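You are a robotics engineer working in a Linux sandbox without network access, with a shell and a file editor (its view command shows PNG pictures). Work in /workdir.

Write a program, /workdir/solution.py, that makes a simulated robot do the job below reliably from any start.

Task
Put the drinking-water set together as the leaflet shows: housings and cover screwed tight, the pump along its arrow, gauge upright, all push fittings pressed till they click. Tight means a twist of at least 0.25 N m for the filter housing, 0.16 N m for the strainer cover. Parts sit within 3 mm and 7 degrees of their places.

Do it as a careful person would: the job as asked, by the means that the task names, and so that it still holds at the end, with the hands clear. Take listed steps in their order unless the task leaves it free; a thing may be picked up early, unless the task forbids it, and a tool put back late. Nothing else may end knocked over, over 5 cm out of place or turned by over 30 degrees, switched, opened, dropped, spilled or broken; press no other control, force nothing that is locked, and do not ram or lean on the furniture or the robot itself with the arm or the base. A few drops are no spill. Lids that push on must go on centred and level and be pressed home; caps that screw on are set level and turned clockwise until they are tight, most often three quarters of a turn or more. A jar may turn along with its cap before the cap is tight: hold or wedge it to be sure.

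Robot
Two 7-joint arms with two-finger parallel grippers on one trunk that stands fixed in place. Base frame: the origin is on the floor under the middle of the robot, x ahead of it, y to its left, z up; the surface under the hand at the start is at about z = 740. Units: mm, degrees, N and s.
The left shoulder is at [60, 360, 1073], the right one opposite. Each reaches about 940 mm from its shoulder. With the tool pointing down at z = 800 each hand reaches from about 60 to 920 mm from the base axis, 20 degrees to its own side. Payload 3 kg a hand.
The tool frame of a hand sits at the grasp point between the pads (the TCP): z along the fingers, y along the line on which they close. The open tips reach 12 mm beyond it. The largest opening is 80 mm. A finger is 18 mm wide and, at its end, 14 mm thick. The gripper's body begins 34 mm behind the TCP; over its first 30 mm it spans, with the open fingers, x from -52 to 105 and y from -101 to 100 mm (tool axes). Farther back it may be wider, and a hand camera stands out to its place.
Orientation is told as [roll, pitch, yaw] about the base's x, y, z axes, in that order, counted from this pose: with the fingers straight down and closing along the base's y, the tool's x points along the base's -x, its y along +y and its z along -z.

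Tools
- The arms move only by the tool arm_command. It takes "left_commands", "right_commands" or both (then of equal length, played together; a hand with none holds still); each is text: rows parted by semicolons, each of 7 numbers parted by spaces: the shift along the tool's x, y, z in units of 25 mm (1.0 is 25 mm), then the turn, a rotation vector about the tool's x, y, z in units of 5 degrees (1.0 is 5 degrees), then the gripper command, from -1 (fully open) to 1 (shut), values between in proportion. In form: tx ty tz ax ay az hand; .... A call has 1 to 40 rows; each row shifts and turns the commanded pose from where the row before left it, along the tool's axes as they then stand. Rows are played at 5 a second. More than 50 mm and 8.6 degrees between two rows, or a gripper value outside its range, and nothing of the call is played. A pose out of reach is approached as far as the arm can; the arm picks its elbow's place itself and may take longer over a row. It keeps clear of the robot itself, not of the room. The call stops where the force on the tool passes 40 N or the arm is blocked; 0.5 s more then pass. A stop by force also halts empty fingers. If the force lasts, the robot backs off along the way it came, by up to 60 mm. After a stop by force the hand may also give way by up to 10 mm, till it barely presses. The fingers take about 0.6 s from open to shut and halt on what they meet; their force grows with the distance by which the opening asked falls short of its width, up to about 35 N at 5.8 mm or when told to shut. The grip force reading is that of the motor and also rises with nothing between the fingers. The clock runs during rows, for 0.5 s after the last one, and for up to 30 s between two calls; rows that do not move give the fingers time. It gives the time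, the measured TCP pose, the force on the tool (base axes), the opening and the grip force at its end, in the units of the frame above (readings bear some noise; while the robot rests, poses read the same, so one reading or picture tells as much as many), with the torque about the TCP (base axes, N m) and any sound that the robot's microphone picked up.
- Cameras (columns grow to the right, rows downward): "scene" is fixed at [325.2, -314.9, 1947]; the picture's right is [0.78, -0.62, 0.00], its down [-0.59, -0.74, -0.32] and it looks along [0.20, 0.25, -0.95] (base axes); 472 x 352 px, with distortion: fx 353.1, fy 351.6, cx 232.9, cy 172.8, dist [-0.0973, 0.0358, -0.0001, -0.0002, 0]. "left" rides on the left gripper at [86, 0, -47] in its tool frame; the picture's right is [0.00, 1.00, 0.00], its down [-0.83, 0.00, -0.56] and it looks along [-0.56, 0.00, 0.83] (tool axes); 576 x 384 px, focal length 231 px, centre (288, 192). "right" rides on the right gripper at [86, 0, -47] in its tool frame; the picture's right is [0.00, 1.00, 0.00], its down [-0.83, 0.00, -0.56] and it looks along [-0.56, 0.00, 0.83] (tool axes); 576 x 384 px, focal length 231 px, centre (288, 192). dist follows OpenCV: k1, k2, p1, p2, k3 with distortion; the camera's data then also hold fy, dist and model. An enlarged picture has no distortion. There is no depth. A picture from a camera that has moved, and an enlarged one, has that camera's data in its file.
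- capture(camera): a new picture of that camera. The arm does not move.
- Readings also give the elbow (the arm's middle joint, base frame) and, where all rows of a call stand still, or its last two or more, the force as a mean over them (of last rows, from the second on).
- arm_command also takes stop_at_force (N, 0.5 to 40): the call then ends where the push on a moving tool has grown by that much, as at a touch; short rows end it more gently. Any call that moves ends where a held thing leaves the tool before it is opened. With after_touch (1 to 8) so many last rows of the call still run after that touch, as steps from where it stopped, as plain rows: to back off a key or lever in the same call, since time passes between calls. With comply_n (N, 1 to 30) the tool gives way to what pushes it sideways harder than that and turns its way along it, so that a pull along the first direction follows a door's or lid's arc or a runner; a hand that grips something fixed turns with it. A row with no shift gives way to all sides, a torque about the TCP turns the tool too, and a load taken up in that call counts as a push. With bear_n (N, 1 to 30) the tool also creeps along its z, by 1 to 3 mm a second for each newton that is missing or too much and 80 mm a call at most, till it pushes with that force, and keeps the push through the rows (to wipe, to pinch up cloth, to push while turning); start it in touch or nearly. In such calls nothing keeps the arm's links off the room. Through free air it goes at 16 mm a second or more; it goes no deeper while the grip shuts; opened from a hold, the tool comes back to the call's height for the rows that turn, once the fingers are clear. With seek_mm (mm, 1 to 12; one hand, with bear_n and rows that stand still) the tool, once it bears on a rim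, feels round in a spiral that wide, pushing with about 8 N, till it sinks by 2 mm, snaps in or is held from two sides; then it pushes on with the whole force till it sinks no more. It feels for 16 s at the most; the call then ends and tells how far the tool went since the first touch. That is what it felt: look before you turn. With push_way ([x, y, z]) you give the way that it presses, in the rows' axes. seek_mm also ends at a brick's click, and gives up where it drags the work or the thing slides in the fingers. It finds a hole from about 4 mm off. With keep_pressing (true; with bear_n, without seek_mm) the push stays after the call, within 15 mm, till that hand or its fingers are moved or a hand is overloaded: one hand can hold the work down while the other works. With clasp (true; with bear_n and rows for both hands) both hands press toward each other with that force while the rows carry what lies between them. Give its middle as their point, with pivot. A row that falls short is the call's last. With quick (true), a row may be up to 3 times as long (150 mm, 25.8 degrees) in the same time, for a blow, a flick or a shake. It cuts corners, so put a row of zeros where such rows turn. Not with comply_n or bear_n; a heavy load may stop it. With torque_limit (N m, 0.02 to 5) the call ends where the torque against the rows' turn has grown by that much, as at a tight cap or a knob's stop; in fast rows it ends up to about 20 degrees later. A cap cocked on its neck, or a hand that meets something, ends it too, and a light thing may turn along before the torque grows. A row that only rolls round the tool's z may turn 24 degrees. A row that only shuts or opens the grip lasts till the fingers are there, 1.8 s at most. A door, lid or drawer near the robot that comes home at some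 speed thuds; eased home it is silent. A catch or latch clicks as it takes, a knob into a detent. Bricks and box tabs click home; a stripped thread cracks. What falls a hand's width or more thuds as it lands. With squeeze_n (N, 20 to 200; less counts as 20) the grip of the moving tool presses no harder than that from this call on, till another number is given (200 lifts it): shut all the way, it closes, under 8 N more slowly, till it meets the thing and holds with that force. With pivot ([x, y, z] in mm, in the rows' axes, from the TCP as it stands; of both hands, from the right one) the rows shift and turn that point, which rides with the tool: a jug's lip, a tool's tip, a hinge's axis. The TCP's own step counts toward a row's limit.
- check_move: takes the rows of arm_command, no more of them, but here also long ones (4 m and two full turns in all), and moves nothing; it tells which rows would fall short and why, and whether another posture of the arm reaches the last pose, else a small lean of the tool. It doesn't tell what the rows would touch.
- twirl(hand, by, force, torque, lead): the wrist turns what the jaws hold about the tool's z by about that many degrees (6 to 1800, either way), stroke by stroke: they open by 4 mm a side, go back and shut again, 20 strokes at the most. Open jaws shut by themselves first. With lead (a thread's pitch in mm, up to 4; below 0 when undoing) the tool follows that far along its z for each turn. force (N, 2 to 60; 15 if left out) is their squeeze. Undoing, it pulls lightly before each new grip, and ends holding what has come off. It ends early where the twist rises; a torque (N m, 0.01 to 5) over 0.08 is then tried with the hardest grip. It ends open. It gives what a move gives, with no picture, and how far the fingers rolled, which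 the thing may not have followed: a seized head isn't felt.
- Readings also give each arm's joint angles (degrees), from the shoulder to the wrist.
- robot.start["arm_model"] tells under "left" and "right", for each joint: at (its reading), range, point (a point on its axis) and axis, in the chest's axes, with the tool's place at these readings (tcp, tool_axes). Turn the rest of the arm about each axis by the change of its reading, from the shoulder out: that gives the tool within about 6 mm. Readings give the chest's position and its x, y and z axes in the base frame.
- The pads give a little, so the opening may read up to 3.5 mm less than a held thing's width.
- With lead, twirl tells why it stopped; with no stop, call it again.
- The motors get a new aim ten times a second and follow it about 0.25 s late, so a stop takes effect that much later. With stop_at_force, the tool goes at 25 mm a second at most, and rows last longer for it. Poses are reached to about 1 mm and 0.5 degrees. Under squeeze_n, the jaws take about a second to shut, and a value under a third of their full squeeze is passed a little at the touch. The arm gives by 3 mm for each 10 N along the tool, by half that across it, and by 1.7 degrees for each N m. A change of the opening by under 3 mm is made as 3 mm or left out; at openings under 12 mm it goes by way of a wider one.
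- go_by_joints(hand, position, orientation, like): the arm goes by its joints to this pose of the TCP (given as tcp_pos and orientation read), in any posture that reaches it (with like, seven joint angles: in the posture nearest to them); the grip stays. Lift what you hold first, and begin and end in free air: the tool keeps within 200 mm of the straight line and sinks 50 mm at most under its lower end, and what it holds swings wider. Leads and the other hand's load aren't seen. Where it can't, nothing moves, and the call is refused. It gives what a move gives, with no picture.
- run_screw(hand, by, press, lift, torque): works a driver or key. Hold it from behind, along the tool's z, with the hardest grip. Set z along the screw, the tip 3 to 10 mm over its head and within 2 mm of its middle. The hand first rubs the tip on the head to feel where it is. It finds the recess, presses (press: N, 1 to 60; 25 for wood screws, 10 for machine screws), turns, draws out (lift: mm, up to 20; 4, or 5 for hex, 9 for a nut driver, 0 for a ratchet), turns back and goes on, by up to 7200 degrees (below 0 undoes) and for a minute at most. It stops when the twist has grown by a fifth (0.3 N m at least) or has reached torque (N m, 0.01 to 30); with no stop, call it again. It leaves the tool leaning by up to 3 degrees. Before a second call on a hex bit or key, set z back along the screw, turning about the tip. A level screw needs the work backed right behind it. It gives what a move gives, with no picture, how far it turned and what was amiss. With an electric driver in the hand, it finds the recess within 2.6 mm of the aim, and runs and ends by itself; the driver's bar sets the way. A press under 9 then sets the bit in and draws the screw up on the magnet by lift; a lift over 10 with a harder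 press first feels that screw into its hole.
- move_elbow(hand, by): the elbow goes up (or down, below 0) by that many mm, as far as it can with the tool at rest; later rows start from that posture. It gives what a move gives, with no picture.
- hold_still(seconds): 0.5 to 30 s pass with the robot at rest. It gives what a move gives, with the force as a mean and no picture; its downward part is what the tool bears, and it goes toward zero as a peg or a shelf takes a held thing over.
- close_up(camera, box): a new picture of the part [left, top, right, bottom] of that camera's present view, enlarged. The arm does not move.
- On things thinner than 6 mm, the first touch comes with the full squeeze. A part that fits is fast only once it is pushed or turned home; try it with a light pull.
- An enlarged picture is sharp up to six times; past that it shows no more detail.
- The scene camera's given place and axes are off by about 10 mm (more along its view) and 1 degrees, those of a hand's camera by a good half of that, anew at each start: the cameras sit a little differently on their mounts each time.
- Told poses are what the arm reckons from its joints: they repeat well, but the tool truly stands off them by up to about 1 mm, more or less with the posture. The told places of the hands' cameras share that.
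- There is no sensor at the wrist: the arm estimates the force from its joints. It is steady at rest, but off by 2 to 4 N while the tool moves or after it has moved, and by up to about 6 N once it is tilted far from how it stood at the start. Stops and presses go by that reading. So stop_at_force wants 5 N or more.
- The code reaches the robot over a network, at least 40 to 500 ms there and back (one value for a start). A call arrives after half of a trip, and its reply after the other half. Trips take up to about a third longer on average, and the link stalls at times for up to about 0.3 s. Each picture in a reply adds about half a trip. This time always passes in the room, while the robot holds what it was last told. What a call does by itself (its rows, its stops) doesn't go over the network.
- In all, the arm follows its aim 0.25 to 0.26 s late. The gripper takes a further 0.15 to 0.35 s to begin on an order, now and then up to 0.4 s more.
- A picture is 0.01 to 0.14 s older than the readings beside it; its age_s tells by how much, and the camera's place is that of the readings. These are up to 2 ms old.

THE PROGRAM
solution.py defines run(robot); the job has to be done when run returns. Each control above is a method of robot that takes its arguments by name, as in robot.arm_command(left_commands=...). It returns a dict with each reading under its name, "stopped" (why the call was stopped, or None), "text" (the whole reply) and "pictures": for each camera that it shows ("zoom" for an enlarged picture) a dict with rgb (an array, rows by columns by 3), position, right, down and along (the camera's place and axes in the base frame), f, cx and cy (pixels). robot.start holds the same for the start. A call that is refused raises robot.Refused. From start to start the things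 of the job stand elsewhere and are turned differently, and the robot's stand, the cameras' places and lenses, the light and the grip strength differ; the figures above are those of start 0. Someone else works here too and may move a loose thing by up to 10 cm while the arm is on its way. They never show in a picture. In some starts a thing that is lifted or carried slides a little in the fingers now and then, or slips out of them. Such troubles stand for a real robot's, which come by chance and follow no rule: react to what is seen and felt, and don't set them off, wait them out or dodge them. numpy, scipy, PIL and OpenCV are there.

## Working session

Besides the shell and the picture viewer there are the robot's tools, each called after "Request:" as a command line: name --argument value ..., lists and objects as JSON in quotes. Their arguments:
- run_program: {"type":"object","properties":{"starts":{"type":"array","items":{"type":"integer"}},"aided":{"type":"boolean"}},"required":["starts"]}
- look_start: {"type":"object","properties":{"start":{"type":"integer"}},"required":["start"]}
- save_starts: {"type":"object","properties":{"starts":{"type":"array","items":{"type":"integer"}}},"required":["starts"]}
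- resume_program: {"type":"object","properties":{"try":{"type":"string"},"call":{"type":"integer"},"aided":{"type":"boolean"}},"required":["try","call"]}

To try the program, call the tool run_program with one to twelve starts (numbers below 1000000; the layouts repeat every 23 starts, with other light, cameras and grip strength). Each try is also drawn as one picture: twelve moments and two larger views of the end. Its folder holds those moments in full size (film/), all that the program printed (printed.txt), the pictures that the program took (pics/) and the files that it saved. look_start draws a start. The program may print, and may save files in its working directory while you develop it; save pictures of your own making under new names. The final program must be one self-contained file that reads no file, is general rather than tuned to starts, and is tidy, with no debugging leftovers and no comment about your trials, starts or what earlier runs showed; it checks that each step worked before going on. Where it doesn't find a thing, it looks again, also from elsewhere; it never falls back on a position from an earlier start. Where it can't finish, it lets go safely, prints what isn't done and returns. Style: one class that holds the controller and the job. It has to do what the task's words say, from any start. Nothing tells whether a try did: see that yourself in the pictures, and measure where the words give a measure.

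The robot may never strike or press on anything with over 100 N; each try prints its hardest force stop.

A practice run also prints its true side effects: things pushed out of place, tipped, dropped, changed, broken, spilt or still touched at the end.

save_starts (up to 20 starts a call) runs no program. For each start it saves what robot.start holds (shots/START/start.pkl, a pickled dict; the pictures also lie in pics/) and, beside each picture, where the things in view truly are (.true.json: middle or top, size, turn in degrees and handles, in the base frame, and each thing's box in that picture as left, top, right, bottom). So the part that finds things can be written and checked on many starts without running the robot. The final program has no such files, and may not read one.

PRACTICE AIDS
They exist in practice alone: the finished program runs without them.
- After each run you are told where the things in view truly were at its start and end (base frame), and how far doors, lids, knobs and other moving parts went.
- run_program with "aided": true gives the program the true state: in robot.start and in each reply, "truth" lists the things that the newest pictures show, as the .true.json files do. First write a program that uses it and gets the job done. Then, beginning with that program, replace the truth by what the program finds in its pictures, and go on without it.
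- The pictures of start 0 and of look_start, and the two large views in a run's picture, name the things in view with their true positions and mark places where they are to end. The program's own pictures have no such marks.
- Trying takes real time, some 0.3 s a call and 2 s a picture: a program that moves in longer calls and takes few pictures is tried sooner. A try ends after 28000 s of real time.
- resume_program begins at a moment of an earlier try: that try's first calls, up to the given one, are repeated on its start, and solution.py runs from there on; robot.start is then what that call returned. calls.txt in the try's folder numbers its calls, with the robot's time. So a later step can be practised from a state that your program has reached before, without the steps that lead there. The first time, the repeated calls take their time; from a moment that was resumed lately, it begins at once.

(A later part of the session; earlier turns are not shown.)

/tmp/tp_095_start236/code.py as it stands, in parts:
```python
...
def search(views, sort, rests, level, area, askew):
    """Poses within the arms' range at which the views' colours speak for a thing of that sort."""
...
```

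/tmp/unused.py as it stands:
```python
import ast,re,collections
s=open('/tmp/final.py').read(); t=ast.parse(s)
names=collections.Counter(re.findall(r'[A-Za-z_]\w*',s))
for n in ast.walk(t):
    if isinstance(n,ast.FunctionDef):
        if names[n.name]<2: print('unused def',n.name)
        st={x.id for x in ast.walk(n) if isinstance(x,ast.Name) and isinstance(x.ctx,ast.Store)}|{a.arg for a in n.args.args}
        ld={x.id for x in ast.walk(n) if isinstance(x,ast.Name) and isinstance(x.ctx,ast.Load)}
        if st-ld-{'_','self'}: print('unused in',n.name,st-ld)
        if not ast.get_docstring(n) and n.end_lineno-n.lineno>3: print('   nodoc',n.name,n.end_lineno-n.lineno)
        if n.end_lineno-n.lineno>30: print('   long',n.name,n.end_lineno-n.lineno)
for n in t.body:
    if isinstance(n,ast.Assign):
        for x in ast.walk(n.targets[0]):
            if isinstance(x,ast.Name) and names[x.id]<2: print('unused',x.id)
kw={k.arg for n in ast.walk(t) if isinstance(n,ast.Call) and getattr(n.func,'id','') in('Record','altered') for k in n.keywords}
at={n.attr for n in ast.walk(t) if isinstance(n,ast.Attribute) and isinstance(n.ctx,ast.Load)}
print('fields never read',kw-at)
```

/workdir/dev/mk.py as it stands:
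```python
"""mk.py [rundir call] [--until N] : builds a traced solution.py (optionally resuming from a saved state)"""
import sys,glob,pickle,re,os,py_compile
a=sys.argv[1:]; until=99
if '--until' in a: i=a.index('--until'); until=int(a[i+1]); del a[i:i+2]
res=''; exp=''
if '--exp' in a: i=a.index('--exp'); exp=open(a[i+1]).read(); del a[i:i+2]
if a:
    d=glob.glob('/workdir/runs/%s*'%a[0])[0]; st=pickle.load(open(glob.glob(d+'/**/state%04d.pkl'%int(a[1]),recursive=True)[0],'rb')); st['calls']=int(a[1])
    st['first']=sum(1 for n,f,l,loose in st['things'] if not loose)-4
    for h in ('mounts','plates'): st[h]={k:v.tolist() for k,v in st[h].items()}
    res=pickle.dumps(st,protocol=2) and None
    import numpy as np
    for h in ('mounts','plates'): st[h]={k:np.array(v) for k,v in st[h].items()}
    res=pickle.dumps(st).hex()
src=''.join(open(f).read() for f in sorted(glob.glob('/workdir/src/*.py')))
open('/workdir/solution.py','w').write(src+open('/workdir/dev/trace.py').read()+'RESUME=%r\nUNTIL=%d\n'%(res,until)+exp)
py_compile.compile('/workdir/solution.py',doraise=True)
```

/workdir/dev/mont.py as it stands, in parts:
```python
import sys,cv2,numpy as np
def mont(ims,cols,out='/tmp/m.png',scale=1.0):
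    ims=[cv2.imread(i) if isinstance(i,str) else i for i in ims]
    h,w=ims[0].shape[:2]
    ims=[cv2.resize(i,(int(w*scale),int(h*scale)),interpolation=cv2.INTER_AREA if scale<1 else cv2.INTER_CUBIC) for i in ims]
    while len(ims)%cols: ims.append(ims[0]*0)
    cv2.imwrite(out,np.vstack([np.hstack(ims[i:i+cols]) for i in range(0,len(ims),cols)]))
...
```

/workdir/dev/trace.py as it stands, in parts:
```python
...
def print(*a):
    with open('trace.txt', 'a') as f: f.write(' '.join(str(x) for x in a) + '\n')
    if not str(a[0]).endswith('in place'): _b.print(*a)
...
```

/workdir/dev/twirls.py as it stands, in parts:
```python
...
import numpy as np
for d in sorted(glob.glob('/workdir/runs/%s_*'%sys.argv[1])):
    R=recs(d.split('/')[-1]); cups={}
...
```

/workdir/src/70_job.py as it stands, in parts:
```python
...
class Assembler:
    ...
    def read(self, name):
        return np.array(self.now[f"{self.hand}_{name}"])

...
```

```bash
cd /workdir; awk 'length>120' src/*.py; cp -r src dev/src_097
(cat dev/x_drop.py; echo "DROPS={'link':(0.8,1,'table'),'pump':(1,1,'table'),'cover':(0.7,1,'table'),'housing':(0.35,1,'table'),'green':(1,1,'plate'),'gauge':(0.7,1,'plate')}"; echo "SALT=11") > /tmp/xd.py; python3 dev/mk.py --exp /tmp/xd.py
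```

```text
(no output)
```

Request:
run_program --starts '[3,5,8,10,12,14,17,20]'

```text
start 3: the program ran to its end; ended at 2212 s after 1257 calls; force stops 0; side effects: none; picture: runs/097_start3/film.png
truly, at the start (base frame, mm): seal ring middle [504.0, 277.0, 750.0], turned -94.0 degrees; white cartridge middle [783.0, 74.0, 775.0], turned 47.0 degrees; seal ring middle [593.0, 270.0, 750.0], turned -94.0 degrees; black cartridge middle [885.0, 61.0, 775.0], turned -104.0 degrees; seal ring middle [683.0, 264.0, 750.0], turned -94.0 degrees; orange cartridge middle [588.0, 370.0, 775.0], turned -143.0 degrees; strainer mesh middle [832.0, -19.0, 757.0], turned -96.0 degrees; filter housing middle [727.0, -426.0, 768.0], turned -162.0 degrees; filter housing middle [931.0, -503.0, 768.0], turned -98.0 degrees; filter housing middle [526.0, 164.0, 768.0], turned -157.0 degrees; strainer cover middle [504.0, 24.0, 760.0], turned -138.0 degrees; water pump middle [442.0, -488.0, 765.0], turned 123.0 degrees; link pipe middle [472.0, -266.0, 748.0], turned -47.0 degrees; blue hose tail middle [802.0, -218.0, 749.0], turned 119.0 degrees; link pipe middle [806.0, -310.0, 748.0], turned 92.0 degrees; green hose tail middle [376.0, -380.0, 749.0], turned 124.0 degrees
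truly, at the end (base frame, mm): seal ring middle [711.0, -238.0, 766.0], turned 144.0 degrees; white cartridge middle [712.0, -62.0, 819.0], turned -29.0 degrees; seal ring middle [712.0, -150.0, 766.0], turned 92.0 degrees; black cartridge middle [712.0, -150.0, 819.0], turned -58.0 degrees; seal ring middle [712.0, -62.0, 766.0], turned -158.0 degrees; orange cartridge middle [713.0, -238.0, 819.0], turned 0.0 degrees; strainer mesh middle [626.0, -14.0, 795.0], turned 105.0 degrees; filter housing middle [712.0, -150.0, 821.0], turned -50.0 degrees; filter housing middle [712.0, -238.0, 821.0], turned -39.0 degrees; filter housing middle [712.0, -62.0, 821.0], turned 88.0 degrees; strainer cover middle [625.0, -13.0, 792.0], turned 83.0 degrees; water pump middle [625.0, -150.0, 789.0], turned -90.0 degrees; link pipe middle [625.0, -95.0, 820.0], turned 90.0 degrees; blue hose tail middle [712.0, 2.0, 794.0], turned -15.0 degrees; link pipe middle [625.0, -206.0, 820.0], turned 90.0 degrees; green hose tail middle [712.0, -302.0, 794.0], turned -176.0 degrees
the set is together
cpu 435 calls 1257

start 5: the program ran to its end; ended at 2107 s after 1105 calls; force stops 0; side effects: none; picture: runs/097_start5/film.png
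truly, at the start (base frame, mm): seal ring middle [567.0, 483.0, 750.0], turned -97.0 degrees; white cartridge middle [473.0, 324.0, 775.0], turned -73.0 degrees; seal ring middle [657.0, 472.0, 750.0], turned -97.0 degrees; black cartridge middle [498.0, 3.0, 775.0], turned -108.0 degrees; seal ring middle [746.0, 461.0, 750.0], turned -97.0 degrees; orange cartridge middle [493.0, 210.0, 775.0], turned -170.0 degrees; strainer mesh middle [848.0, 364.0, 757.0], turned 148.0 degrees; filter housing middle [686.0, -338.0, 768.0], turned -147.0 degrees; filter housing middle [752.0, -422.0, 768.0], turned -11.0 degrees; filter housing middle [846.0, 428.0, 768.0], turned 6.0 degrees; strainer cover middle [708.0, 305.0, 760.0], turned 28.0 degrees; water pump middle [445.0, -165.0, 765.0], turned 101.0 degrees; link pipe middle [820.0, -55.0, 748.0], turned 89.0 degrees; blue hose tail middle [515.0, -64.0, 749.0], turned 8.0 degrees; link pipe middle [755.0, -202.0, 748.0], turned -88.0 degrees; green hose tail middle [479.0, -440.0, 749.0], turned -6.0 degrees
truly, at the end (base frame, mm): seal ring middle [711.0, -39.0, 766.0], turned -168.0 degrees; white cartridge middle [711.0, 138.0, 819.0], turned -53.0 degrees; seal ring middle [712.0, 138.0, 766.0], turned -142.0 degrees; black cartridge middle [712.0, 50.0, 819.0], turned -100.0 degrees; seal ring middle [711.0, 50.0, 766.0], turned -155.0 degrees; orange cartridge middle [712.0, -38.0, 819.0], turned 83.0 degrees; strainer mesh middle [625.0, 187.0, 795.0], turned 57.0 degrees; filter housing middle [712.0, -38.0, 821.0], turned -77.0 degrees; filter housing middle [712.0, 50.0, 821.0], turned -126.0 degrees; filter housing middle [712.0, 138.0, 821.0], turned 57.0 degrees; strainer cover middle [625.0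, 187.0, 792.0], turned 74.0 degrees; water pump middle [625.0, 50.0, 789.0], turned -90.0 degrees; link pipe middle [625.0, 105.0, 820.0], turned -90.0 degrees; blue hose tail middle [712.0, 202.0, 794.0], turned 0.0 degrees; link pipe middle [625.0, -6.0, 820.0], turned 90.0 degrees; green hose tail middle [712.0, -102.0, 794.0], turned 17.0 degrees
the set is together
cpu 204 calls 1105

start 8: the program ran to its end; ended at 1998 s after 1141 calls; force stops 1, the hardest at 40 N; side effects: none; picture: runs/097_start8/film.png
truly, at the start (base frame, mm): seal ring middle [681.0, 264.0, 750.0], turned -81.0 degrees; white cartridge middle [758.0, 123.0, 775.0], turned -131.0 degrees; seal ring middle [770.0, 278.0, 750.0], turned -81.0 degrees; black cartridge middle [606.0, -14.0, 775.0], turned 31.0 degrees; seal ring middle [859.0, 293.0, 750.0], turned -81.0 degrees; orange cartridge middle [445.0, 220.0, 775.0], turned 97.0 degrees; strainer mesh middle [591.0, -180.0, 757.0], turned -69.0 degrees; filter housing middle [867.0, -398.0, 768.0], turned -73.0 degrees; filter housing middle [662.0, -693.0, 768.0], turned 139.0 degrees; filter housing middle [595.0, 105.0, 768.0], turned 103.0 degrees; strainer cover middle [879.0, -90.0, 760.0], turned 112.0 degrees; water pump middle [436.0, -285.0, 765.0], turned 63.0 degrees; link pipe middle [500.0, -80.0, 748.0], turned 155.0 degrees; blue hose tail middle [488.0, -516.0, 749.0], turned 125.0 degrees; link pipe middle [909.0, -588.0, 748.0], turned -86.0 degrees; green hose tail middle [550.0, -253.0, 749.0], turned 98.0 degrees
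truly, at the end (base frame, mm): seal ring middle [761.0, -239.0, 766.0], turned 138.0 degrees; white cartridge middle [763.0, -62.0, 819.0], turned 164.0 degrees; seal ring middle [763.0, -62.0, 766.0], turned -116.0 degrees; black cartridge middle [762.0, -150.0, 819.0], turned 41.0 degrees; seal ring middle [763.0, -150.0, 766.0], turned -105.0 degrees; orange cartridge middle [761.0, -238.0, 819.0], turned 55.0 degrees; strainer mesh middle [676.0, -13.0, 795.0], turned 5.0 degrees; filter housing middle [762.0, -150.0, 821.0], turned -121.0 degrees; filter housing middle [762.0, -238.0, 822.0], turned -75.0 degrees; filter housing middle [762.0, -62.0, 821.0], turned -137.0 degrees; strainer cover middle [675.0, -13.0, 792.0], turned 41.0 degrees; water pump middle [675.0, -150.0, 789.0], turned -90.0 degrees; link pipe middle [675.0, -206.0, 820.0], turned 90.0 degrees; blue hose tail middle [762.0, 2.0, 794.0], turned -9.0 degrees; link pipe middle [675.0, -95.0, 820.0], turned 90.0 degrees; green hose tail middle [762.0, -302.0, 794.0], turned 30.0 degrees
the arm was stopped: stopped (right hand): the held thing left the tool; the commanded pose is now the measured one
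the set is together
cpu 247 calls 1141

start 10: the program ran to its end; ended at 1982 s after 1051 calls; force stops 0; side effects: none; picture: runs/097_start10/film.png
truly, at the start (base frame, mm): seal ring middle [573.0, 207.0, 750.0], turned -107.0 degrees; white cartridge middle [482.0, -79.0, 775.0], turned -10.0 degrees; seal ring middle [659.0, 180.0, 750.0], turned -107.0 degrees; black cartridge middle [556.0, -43.0, 775.0], turned -139.0 degrees; seal ring middle [745.0, 154.0, 750.0], turned -107.0 degrees; orange cartridge middle [647.0, 89.0, 775.0], turned -115.0 degrees; strainer mesh middle [913.0, 142.0, 757.0], turned 141.0 degrees; filter housing middle [819.0, -389.0, 768.0], turned -138.0 degrees; filter housing middle [724.0, -609.0, 768.0], turned 143.0 degrees; filter housing middle [518.0, 351.0, 768.0], turned -117.0 degrees; strainer cover middle [833.0, 224.0, 760.0], turned 101.0 degrees; water pump middle [939.0, -471.0, 765.0], turned -169.0 degrees; link pipe middle [687.0, -383.0, 748.0], turned -12.0 degrees; blue hose tail middle [547.0, -158.0, 749.0], turned 171.0 degrees; link pipe middle [434.0, -523.0, 748.0], turned 143.0 degrees; green hose tail middle [401.0, -193.0, 749.0], turned -27.0 degrees
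truly, at the end (base frame, mm): seal ring middle [712.0, -237.0, 766.0], turned 133.0 degrees; white cartridge middle [711.0, -62.0, 819.0], turned -21.0 degrees; seal ring middle [712.0, -150.0, 766.0], turned -134.0 degrees; black cartridge middle [711.0, -150.0, 819.0], turned 175.0 degrees; seal ring middle [712.0, -62.0, 766.0], turned -168.0 degrees; orange cartridge middle [712.0, -237.0, 819.0], turned -158.0 degrees; strainer mesh middle [625.0, -13.0, 795.0], turned 96.0 degrees; filter housing middle [712.0, -238.0, 821.0], turned -83.0 degrees; filter housing middle [712.0, -150.0, 821.0], turned -1.0 degrees; filter housing middle [712.0, -62.0, 821.0], turned 88.0 degrees; strainer cover middle [625.0, -13.0, 792.0], turned 82.0 degrees; water pump middle [625.0, -150.0, 789.0], turned -90.0 degrees; link pipe middle [625.0, -206.0, 820.0], turned 90.0 degrees; blue hose tail middle [712.0, 2.0, 794.0], turned -15.0 degrees; link pipe middle [625.0, -95.0, 820.0], turned 90.0 degrees; green hose tail middle [712.0, -302.0, 794.0], turned -128.0 degrees
the set is together
cpu 158 calls 1051

start 12: the program ran to its end; ended at 2346 s after 1326 calls; force stops 0; side effects: none; picture: runs/097_start12/film.png
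truly, at the start (base frame, mm): seal ring middle [638.0, 411.0, 750.0], turned -99.0 degrees; white cartridge middle [595.0, 205.0, 775.0], turned -51.0 degrees; seal ring middle [727.0, 397.0, 750.0], turned -99.0 degrees; black cartridge middle [469.0, 139.0, 775.0], turned 102.0 degrees; seal ring middle [816.0, 383.0, 750.0], turned -99.0 degrees; orange cartridge middle [454.0, 13.0, 775.0], turned -32.0 degrees; strainer mesh middle [656.0, 301.0, 757.0], turned 11.0 degrees; filter housing middle [827.0, -300.0, 792.0], turned -85.0 degrees; filter housing middle [817.0, -200.0, 768.0], turned 43.0 degrees; filter housing middle [816.0, 48.0, 768.0], turned 98.0 degrees; strainer cover middle [509.0, -63.0, 760.0], turned 140.0 degrees; water pump middle [800.0, -468.0, 765.0], turned 175.0 degrees; link pipe middle [461.0, -162.0, 748.0], turned 19.0 degrees; blue hose tail middle [659.0, -440.0, 749.0], turned -172.0 degrees; link pipe middle [709.0, -351.0, 748.0], turned 166.0 degrees; green hose tail middle [703.0, -284.0, 749.0], turned -79.0 degrees
truly, at the end (base frame, mm): seal ring middle [712.0, -139.0, 766.0], turned 60.0 degrees; white cartridge middle [712.0, 38.0, 819.0], turned 59.0 degrees; seal ring middle [712.0, 38.0, 766.0], turned -143.0 degrees; black cartridge middle [713.0, -50.0, 819.0], turned -30.0 degrees; seal ring middle [713.0, -50.0, 766.0], turned -158.0 degrees; orange cartridge middle [713.0, -138.0, 819.0], turned -154.0 degrees; strainer mesh middle [625.0, 87.0, 795.0], turned 6.0 degrees; filter housing middle [712.0, 38.0, 821.0], turned -53.0 degrees; filter housing middle [712.0, -138.0, 821.0], turned -175.0 degrees; filter housing middle [712.0, -50.0, 821.0], turned -126.0 degrees; strainer cover middle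 [625.0, 87.0, 792.0], turned -89.0 degrees; water pump middle [625.0, -50.0, 789.0], turned -90.0 degrees; link pipe middle [625.0, 5.0, 820.0], turned -90.0 degrees; blue hose tail middle [712.0, 102.0, 794.0], turned 24.0 degrees; link pipe middle [625.0, -106.0, 820.0], turned 90.0 degrees; green hose tail middle [712.0, -202.0, 794.0], turned -171.0 degrees
the arm was stopped: stopped (left hand): the held thing left the tool; the commanded pose is now the measured one
the set is together
cpu 419 calls 1326

start 14: the program ran to its end; ended at 2526 s after 1305 calls; force stops 1, the hardest at 40 N; side effects: none; picture: runs/097_start14/film.png
truly, at the start (base frame, mm): seal ring middle [501.0, 312.0, 750.0], turned -71.0 degrees; white cartridge middle [872.0, 299.0, 775.0], turned 76.0 degrees; seal ring middle [586.0, 342.0, 750.0], turned -71.0 degrees; black cartridge middle [824.0, 54.0, 775.0], turned -50.0 degrees; seal ring middle [671.0, 372.0, 750.0], turned -71.0 degrees; orange cartridge middle [564.0, 202.0, 775.0], turned -70.0 degrees; strainer mesh middle [683.0, 191.0, 757.0], turned -42.0 degrees; filter housing middle [834.0, -464.0, 768.0], turned -54.0 degrees; filter housing middle [698.0, -405.0, 768.0], turned 92.0 degrees; filter housing middle [845.0, 423.0, 768.0], turned -109.0 degrees; strainer cover middle [496.0, -3.0, 760.0], turned -150.0 degrees; water pump middle [955.0, -329.0, 765.0], turned -95.0 degrees; link pipe middle [455.0, -96.0, 748.0], turned 170.0 degrees; blue hose tail middle [660.0, -272.0, 749.0], turned 75.0 degrees; link pipe middle [760.0, -285.0, 748.0], turned -33.0 degrees; green hose tail middle [471.0, -486.0, 749.0], turned 79.0 degrees
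truly, at the end (base frame, mm): seal ring middle [712.0, 38.0, 766.0], turned -159.0 degrees; white cartridge middle [713.0, 38.0, 819.0], turned 106.0 degrees; seal ring middle [712.0, -139.0, 766.0], turned 57.0 degrees; black cartridge middle [713.0, -50.0, 819.0], turned -36.0 degrees; seal ring middle [712.0, -50.0, 766.0], turned -157.0 degrees; orange cartridge middle [712.0, -138.0, 819.0], turned 146.0 degrees; strainer mesh middle [625.0, 88.0, 795.0], turned -47.0 degrees; filter housing middle [712.0, -138.0, 821.0], turned -119.0 degrees; filter housing middle [712.0, -50.0, 821.0], turned -142.0 degrees; filter housing middle [712.0, 38.0, 821.0], turned 63.0 degrees; strainer cover middle [625.0, 87.0, 792.0], turned -25.0 degrees; water pump middle [625.0, -50.0, 789.0], turned -90.0 degrees; link pipe middle [625.0, -106.0, 820.0], turned 90.0 degrees; blue hose tail middle [712.0, 102.0, 794.0], turned -143.0 degrees; link pipe middle [625.0, 5.0, 820.0], turned 90.0 degrees; green hose tail middle [712.0, -202.0, 794.0], turned -144.0 degrees
the set is together
cpu 675 calls 1305

start 17: the program ran to its end; ended at 2463 s after 1316 calls; force stops 0; side effects: none; picture: runs/097_start17/film.png
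truly, at the start (base frame, mm): seal ring middle [557.0, 268.0, 750.0], turned -95.0 degrees; white cartridge middle [462.0, 19.0, 775.0], turned -175.0 degrees; seal ring middle [646.0, 260.0, 750.0], turned -95.0 degrees; black cartridge middle [469.0, 232.0, 775.0], turned 10.0 degrees; seal ring middle [736.0, 252.0, 750.0], turned -95.0 degrees; orange cartridge middle [532.0, -146.0, 775.0], turned -179.0 degrees; strainer mesh middle [403.0, 42.0, 757.0], turned -111.0 degrees; filter housing middle [958.0, -408.0, 768.0], turned -21.0 degrees; filter housing middle [800.0, -633.0, 768.0], turned -39.0 degrees; filter housing middle [590.0, 147.0, 768.0], turned -168.0 degrees; strainer cover middle [736.0, 369.0, 760.0], turned -149.0 degrees; water pump middle [760.0, -426.0, 765.0], turned 169.0 degrees; link pipe middle [461.0, -364.0, 748.0], turned 170.0 degrees; blue hose tail middle [469.0, -486.0, 749.0], turned -91.0 degrees; link pipe middle [685.0, -562.0, 748.0], turned 139.0 degrees; green hose tail middle [455.0, -148.0, 749.0], turned -59.0 degrees
truly, at the end (base frame, mm): seal ring middle [712.0, -239.0, 766.0], turned 159.0 degrees; white cartridge middle [712.0, -62.0, 819.0], turned 82.0 degrees; seal ring middle [711.0, -151.0, 766.0], turned 69.0 degrees; black cartridge middle [712.0, -151.0, 819.0], turned -161.0 degrees; seal ring middle [712.0, -61.0, 766.0], turned -172.0 degrees; orange cartridge middle [712.0, -238.0, 819.0], turned 175.0 degrees; strainer mesh middle [626.0, -13.0, 795.0], turned -103.0 degrees; filter housing middle [712.0, -238.0, 821.0], turned -76.0 degrees; filter housing middle [712.0, -150.0, 821.0], turned -67.0 degrees; filter housing middle [712.0, -62.0, 821.0], turned 87.0 degrees; strainer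 cover middle [625.0, -13.0, 792.0], turned 54.0 degrees; water pump middle [625.0, -150.0, 789.0], turned -90.0 degrees; link pipe middle [625.0, -95.0, 820.0], turned 90.0 degrees; blue hose tail middle [712.0, 2.0, 794.0], turned 2.0 degrees; link pipe middle [625.0, -206.0, 820.0], turned 90.0 degrees; green hose tail middle [712.0, -302.0, 794.0], turned 17.0 degrees
there is no way for the arm
the set is together
cpu 424 calls 1316

start 20: the program ran to its end; ended at 2678 s after 1439 calls; force stops 3, the hardest at 40 N; side effects: none; picture: runs/097_start20/film.png
truly, at the start (base frame, mm): seal ring middle [598.0, 443.0, 750.0], turned -99.0 degrees; white cartridge middle [840.0, 258.0, 775.0], turned -34.0 degrees; seal ring middle [687.0, 430.0, 750.0], turned -99.0 degrees; black cartridge middle [531.0, 292.0, 775.0], turned 115.0 degrees; seal ring middle [776.0, 416.0, 750.0], turned -99.0 degrees; orange cartridge middle [854.0, 123.0, 775.0], turned -101.0 degrees; strainer mesh middle [405.0, 347.0, 757.0], turned -16.0 degrees; filter housing middle [446.0, -282.0, 768.0], turned 140.0 degrees; filter housing middle [812.0, -47.0, 768.0], turned -118.0 degrees; filter housing middle [644.0, 547.0, 768.0], turned 179.0 degrees; strainer cover middle [472.0, 218.0, 760.0], turned 164.0 degrees; water pump middle [744.0, -244.0, 765.0], turned 8.0 degrees; link pipe middle [437.0, -55.0, 748.0], turned -5.0 degrees; blue hose tail middle [656.0, -224.0, 749.0], turned -90.0 degrees; link pipe middle [884.0, -401.0, 748.0], turned 149.0 degrees; green hose tail middle [487.0, -126.0, 749.0], turned -177.0 degrees
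truly, at the end (base frame, mm): 
the seal ring has slipped out
the arm was stopped: stopped (left hand): the held thing left the tool; the commanded pose is now the measured one
there is no way for the arm
the arm was stopped: stopped (left hand): the held thing left the tool; the commanded pose is now the measured one
the set is together
cpu 516 calls 1439
```

```bash
cd /workdir; grep -c DROPPED runs/097*/trace.txt | tr '\n' ' '; echo; python3 - <<'E'
import glob,re
for f in sorted(glob.glob('/workdir/runs/097*/trace.txt')):
    L=open(f).read().split('\n'); out=[]
    for i,l in enumerate(L):
        if '< clings' in l:
            sc=[float(re.search(r'score (\S+)',x).group(1)) for x in L[i-3:i]]
            out.append('%.2f/%.2f%s'%(sc[0],max(sc[1:]),'!' if 'True' in l else ''))
    print(f.split('/')[-2],' '.join(out))
E
grep -B6 -A3 "no way for the arm" runs/097_start17/trace.txt runs/097_start20/trace.txt | grep -v "fit pic" | cut -d- -f2- | cut -c1-200; grep -h "passed its limit" runs/097*/trace.txt | cut -c1-220
```

```text
runs/097_start10/trace.txt:4 runs/097_start12/trace.txt:7 runs/097_start14/trace.txt:7 runs/097_start17/trace.txt:8 runs/097_start20/trace.txt:4 runs/097_start3/trace.txt:6 runs/097_start5/trace.txt:6 runs/097_start8/trace.txt:6 
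097_start10 0.64/0.28 0.44/0.21 0.58/0.44 0.52/0.22 0.58/0.43 0.45/0.23 0.65/0.28
097_start12 0.24/0.22 0.53/0.27 0.57/0.35 0.64/0.32 0.57/0.39
097_start14 0.07/0.46! 0.33/0.14 0.58/0.36 0.55/0.42 0.64/0.47 0.59/0.26
097_start17 0.21/0.24 0.50/0.27 0.49/0.39 0.57/0.44 0.60/0.38
097_start20 0.42/0.29 0.58/0.28 0.16/0.14 0.54/0.27 0.56/0.41 0.65/0.24
097_start3 0.56/0.28 0.29/0.16 0.49/0.36 0.42/0.17 0.55/0.34 0.40/0.20 0.63/0.29
097_start5 0.56/0.37 0.28/0.24 0.55/0.32 0.63/0.45 0.58/0.32
097_start8 0.23/0.21 0.52/0.27 0.53/0.30 0.32/0.16 0.53/0.37 0.65/0.27
      . arm_command {'squeeze_n': 200} c=206 t=330.3 tcp [622.6 154.2 768.9] F [-2.3 -0.7 -2.4] w 54.7 heard None rolled None STOP None
    < take True [538.7 136.6 768.9] ax[98. 20.  0.] yaw12 w 54.7
runs/097_start17/trace.txt:there is no way for the arm
-
      . arm_command {'squeeze_n': 200} c=529 t=869.3 tcp [675.9 547.  767.5] F [-1.   0.4  0.9] w 54.7 heard None rolled None STOP None
    < take True [591.9 548.1 767.5] ax[100.  -1.   0.] yaw4 w 54.7
runs/097_start20/trace.txt:there is no way for the arm
    . arm_command {} c=552 t=1113.6 tcp [503.  191.7 807.3] F [-0.2  0.3 10.9] w 5.6 heard None rolled None STOP the force on the tool passed its limit at 40 N (
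the arm was stopped: stopped in row 11 (right hand): the force on the tool passed its limit at 40 N (the readings are from after the stop); the commanded pose is now the measured one
      . arm_command {} c=119 t=193.3 tcp [714.   89.4 782.1] F [1.3 0.2 0.4] w 46.8 heard None rolled None STOP the force on the tool passed its limit at 40 N (
      . arm_command {} c=120 t=194.2 tcp [714.9  89.4 782.2] F [ 0.1  0.7 -0.6] w 53.8 heard None rolled None STOP the force on the tool passed its limit at 40 N (
      . arm_command {'squeeze_n': 200} c=306 t=498.6 tcp [638.8 -15.8 788.3] F [ 0.8  0.9 -2.4] w 4.1 heard None rolled None STOP the force on the tool passed its limit at 40 N (
      . twirl {'by': 100.0, 'force': 15, 'torque': 0.35, 'lead': 3.0} c=631 t=1101.1 tcp [674.6 -12.9 816.6] F [ 0.2 -1.6 -0.8] w 39.4 heard None rolled 0.0 STOP the force on the tool passed its limit at 40 N (
```

```bash
cd /workdir; cat > dev/ends.py <<'E'
"""ends.py RUN : the last close-ups of the gauge and the end views"""
import sys,glob,cv2,numpy as np
ims=[]
for d in sorted(glob.glob('/workdir/runs/%s_*'%sys.argv[1])):
    f=cv2.imread(d+'/film.png'); z=sorted(glob.glob(d+'/pics/*zoom*.png')+glob.glob(d+'/pics/*zoom*.jpg'))
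    a=cv2.resize(f[600:1000,50:590],(324,240)); b=cv2.resize(cv2.imread(z[-1]),(360,240))[:,60:300] if z else np.zeros((240,240,3),'u1')
    im=np.hstack([a,b]); cv2.putText(im,d.split('start')[-1],(5,25),0,0.8,(0,255,255),2); ims.append(im)
while len(ims)%3: ims.append(ims[0]*0)
cv2.imwrite('/tmp/m.png',np.vstack([np.hstack(ims[i:i+3]) for i in range(0,len(ims),3)]))
E
python3 dev/ends.py 097; ls runs/097_start3/pics | tail -4
```

```text
973_zoom.json
973_zoom.png
986_zoom.json
986_zoom.png
```

View /tmp/m.png

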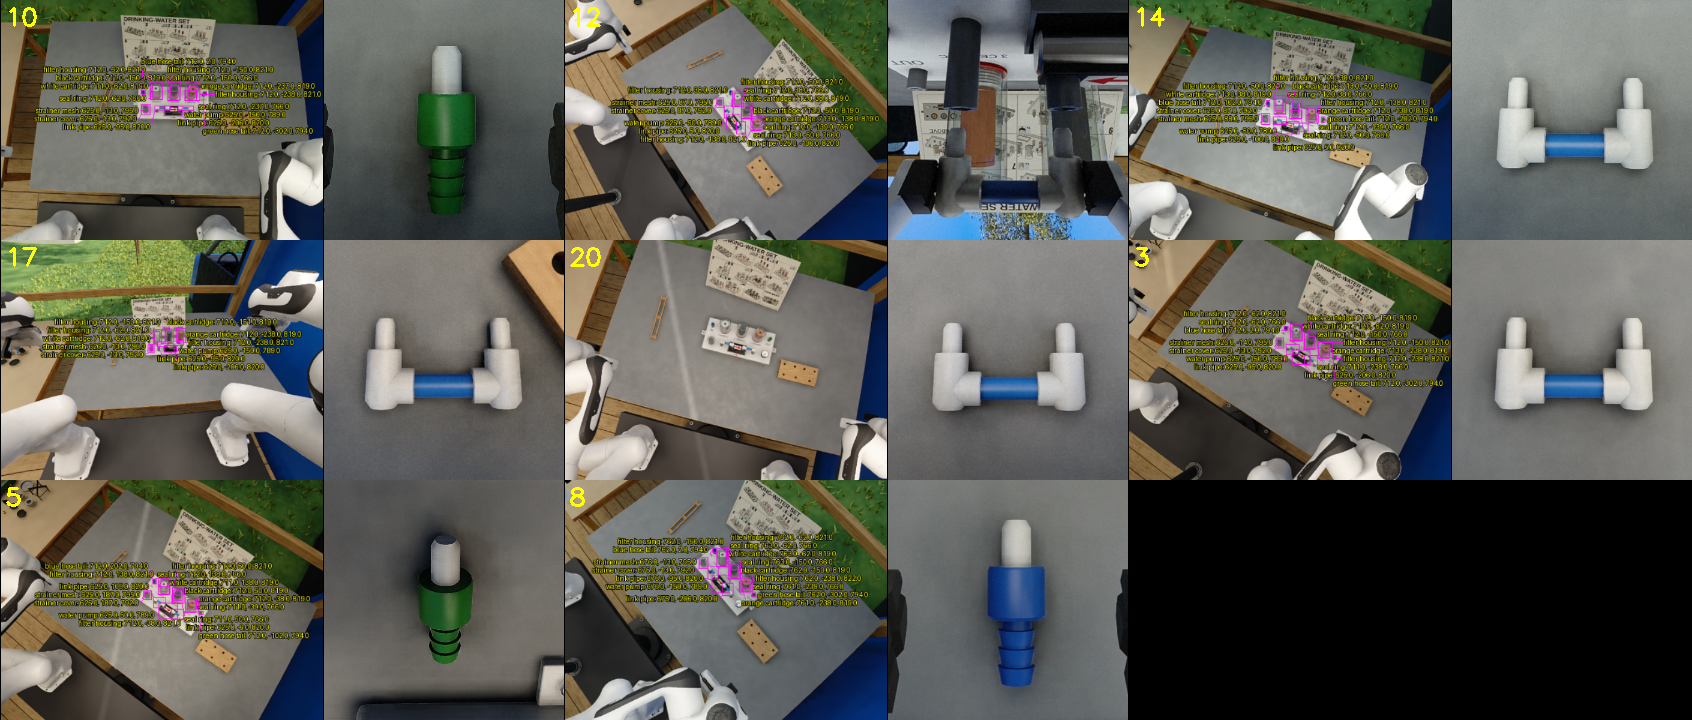

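```bash
cd /workdir; cat > dev/ends.py <<'E'
"""ends.py RUN : the last close-ups (the gauge)"""
import sys,glob,cv2,os,numpy as np
ims=[]
for d in sorted(glob.glob('/workdir/runs/%s_*'%sys.argv[1])):
    z=sorted(glob.glob(d+'/pics/*zoom*.png'),key=lambda p:int(os.path.basename(p).split('_')[0]))
    im=cv2.resize(cv2.imread(z[-1]),(360,240)); cv2.putText(im,d.split('start')[-1],(5,25),0,0.8,(0,255,255),2); ims.append(im)
while len(ims)%4: ims.append(ims[0]*0)
cv2.imwrite('/tmp/m.png',np.vstack([np.hstack(ims[i:i+4]) for i in range(0,len(ims),4)]))
E
python3 dev/ends.py 097; grep -v "fit pic" runs/097_start14/trace.txt | grep -B16 -A12 "c=552 t" | cut -c1-190; echo; grep -v "fit pic" runs/097_start20/trace.txt | grep -B4 -A8 "c=306 t" | cut -c1-190
```

```text
        match filter housing 0.57 0.28 True [ 732.9 -420.6  794.5] ax[-30. -95.  -6.] yaw-10
        match filter housing 0.56 0.26 True [ 731.8 -420.4  792.1] ax[-28. -96.  -3.] yaw-13
        match filter housing 0.57 0.27 True [ 704.6 -514.2  790.1] ax[29. 96.  5.] yaw18
        > look_round t=1018 c=530 [ 704.6 -514.2  790.1]
        match filter housing 0.73 0.23 True [ 709.3 -443.6  762.2] ax[-16. -79.  59.] yaw80
        match filter housing 0.51 0.27 True [1043.6 -300.3  769. ] ax[-25. -20.  95.] yaw78
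        match filter housing 0.62 0.24 True [ 694.5 -523.7  779.3] ax[33. 94. 10.] yaw-8
      < seek False [ 709.3 -443.6  762.2] ax[-16. -79.  59.] yaw80
    < take False [ 709.3 -443.6  762.2] ax[-16. -79.  59.] yaw80 w 80.0
  < bring False
  > bring t=1054 c=534 filter housing right 34h>20l mode 27 cost 1.1 last True from [ 709.3 -443.6  762.2] ax[-16. -79.  59.] yaw80 to [711.3 -50.  778.7] ax[  0.   0. 100.] yaw60
    < take False [ 695.8 -529.   819.6] ax[ 16.  84. -52.] yaw80 w 80.0
  < bring False
  > bring t=1086 c=537 filter housing right 31h>0 mode 33 cost 8.0 last False from [ 695.8 -529.   819.6] ax[ 16.  84. -52.] yaw80 to [545.5 163.8 767.5] ax[-87.  50.   0.] yaw150
      . arm_command {'squeeze_n': 200} c=548 t=1104.2 tcp [ 704.3 -481.8  790. ] F [-0.8 -0.7  0.6] w 51.2 heard None rolled None STOP None
    < take True [ 696.3 -526.   816.7] ax[ 15.  85. -51.] yaw84 w 51.2
    . arm_command {} c=552 t=1113.6 tcp [503.  191.7 807.3] F [-0.2  0.3 10.9] w 5.6 heard None rolled None STOP the force on the tool passed its limit at 40 N (
the arm was stopped: stopped in row 11 (right hand): the force on the tool passed its limit at 40 N (the readings are from after the stop); the commanded pose is now the measured one
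  > seek t=1115 c=553 filter housing
looking for the filter housing
    > look_round t=1115 c=553 [548.  165.5 740. ]
    match filter housing 0.67 0.36 True [455.9 219.2 770.1] ax[ 86. -51.   0.] yaw-30
    > look_round t=1124 c=559 [455.9 219.2 770.1]
    match filter housing 0.77 0.36 True [455.8 219.4 769.8] ax[ 86. -52.   0.] yaw-37
  < seek False [455.8 219.4 769.8] ax[ 86. -52.   0.] yaw-37
  > seek t=1136 c=563 strainer mesh
looking for the strainer mesh
    > look_round t=1136 c=563 [683.7 191.9 740. ]
    match strainer mesh 0.75 0.39 True [683.6 191.7 740.1] ax[  0.   0. 100.] yaw-9

    match seal ring 0.79 0.76 True [645.5 -40.9 766.4] ax[ 13. -13.  98.] yaw2
    match seal ring 0.79 0.76 True [645.5 -40.9 766.4] ax[ 13. -13.  98.] yaw14
  < seek False [645.5 -40.9 769.4] ax[ 13. -13.  98.] yaw-98
  > pluck t=462 c=295 seal ring left 25hr w 7 open 26 at [-26.1 -12.6  12.6] y [0.9 0.4 0.3]
      . arm_command {'squeeze_n': 200} c=306 t=498.6 tcp [638.8 -15.8 788.3] F [ 0.8  0.9 -2.4] w 4.1 heard None rolled None STOP the force on the tool passed its limit at 40 N (
    < take True [645.6 -41.2 769.6] ax[ 14. -13.  98.] yaw-98 w 4.1
    > set_down t=500 c=307 
      . go_by_joints {} c=309 t=510.3 tcp [679.2  84.1 856.6] F [0.9 2.  0.4] w 0.0 heard None rolled None STOP the held thing left the tool; the commanded pose
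the arm was stopped: stopped (left hand): the held thing left the tool; the commanded pose is now the measured one
  > seek t=512 c=311 seal ring
looking for the seal ring
    > look_round t=512 c=311 [703.1  71.1 740. ]
    match seal ring None
```

View /tmp/m.png

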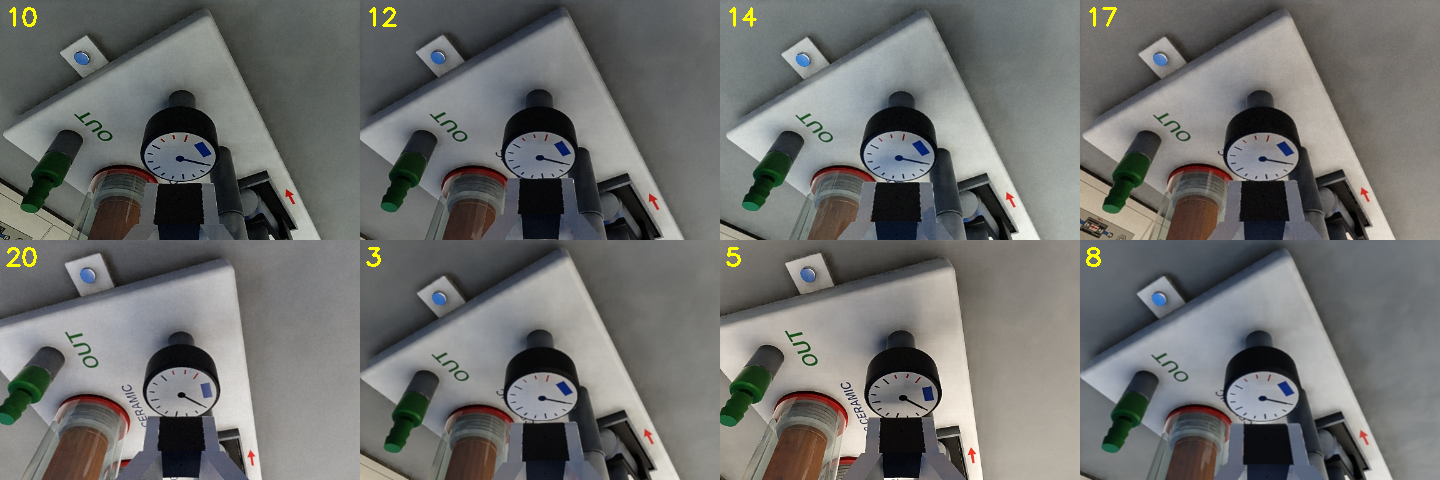

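```bash
cd /workdir; cat src/*.py > solution.py; python3 -m py_compile solution.py && echo compiles; awk 'length>120' solution.py; python3 /tmp/unused.py 2>&1 | tail -5; grep -n "^class \|open(\|pickle\|truth\|import " solution.py; grep -n "#" solution.py | cut -c1-150; wc -l solution.py; md5sum solution.py; cp -r src dev/src_098
```

```text
compiles
   nodoc layer 8
unused def __init__
   nodoc __init__ 5
   nodoc lift_off_strainer 5
fields never read {None}
7:from collections import Counter
8:from functools import cache
9:from itertools import islice, product
10:from types import SimpleNamespace as Record
12:import cv2
13:import numpy as np
14:from scipy.optimize import least_squares
15:from scipy.spatial.transform import Rotation
1456:class Assembler:
17:# ---------------------------------------------------------------- poses
85:# ---------------------------------------------------------------- shapes
211:# ---------------------------------------------------------------- the set
215:# Places on the base plate, in its own frame.
396:# A gauge that has fallen over is stood in its socket whichever way its label faces, and taken again from there.
444:# ---------------------------------------------------------------- fitting shapes to edges
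581:# ---------------------------------------------------------------- finding things
583:# How far a pose may be off its guess, as shifts and turns: of a camera's mount, a resting thing and a leaning one.
587:# Ways in which a thing may have slid or swung between the pads, in the tool's axes.
946:# ---------------------------------------------------------------- the arms
1063:# ---------------------------------------------------------------- room for the hand
1067:# What one more carry costs, and a spot at the table's front edge; how far the arm has to be able to rise from a grasp.
1110:# Points on the skin of a finger, of the rest of the hand with its camera, and of the lower half of a unit ball.
1192:# ---------------------------------------------------------------- planning
1355:# Points on a pad, and for each its zone: the middle (0, 1), the rim (2) and just beyond it (3).
1447:# ---------------------------------------------------------------- the controller and the job
1452:# How far the hand is rocked, try by try, to free a pad that clings to a cup.
1466:    # ------------------------------------------------------------ moving
1590:    # ------------------------------------------------------------ looking
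1776:    # ------------------------------------------------------------ deciding
1843:    # ------------------------------------------------------------ handling
2052:    # ------------------------------------------------------------ making fast
2164:    # ------------------------------------------------------------ the job
2289 solution.py
bdeed5b300e55086bd1f1b10fa477cc8  solution.py
```

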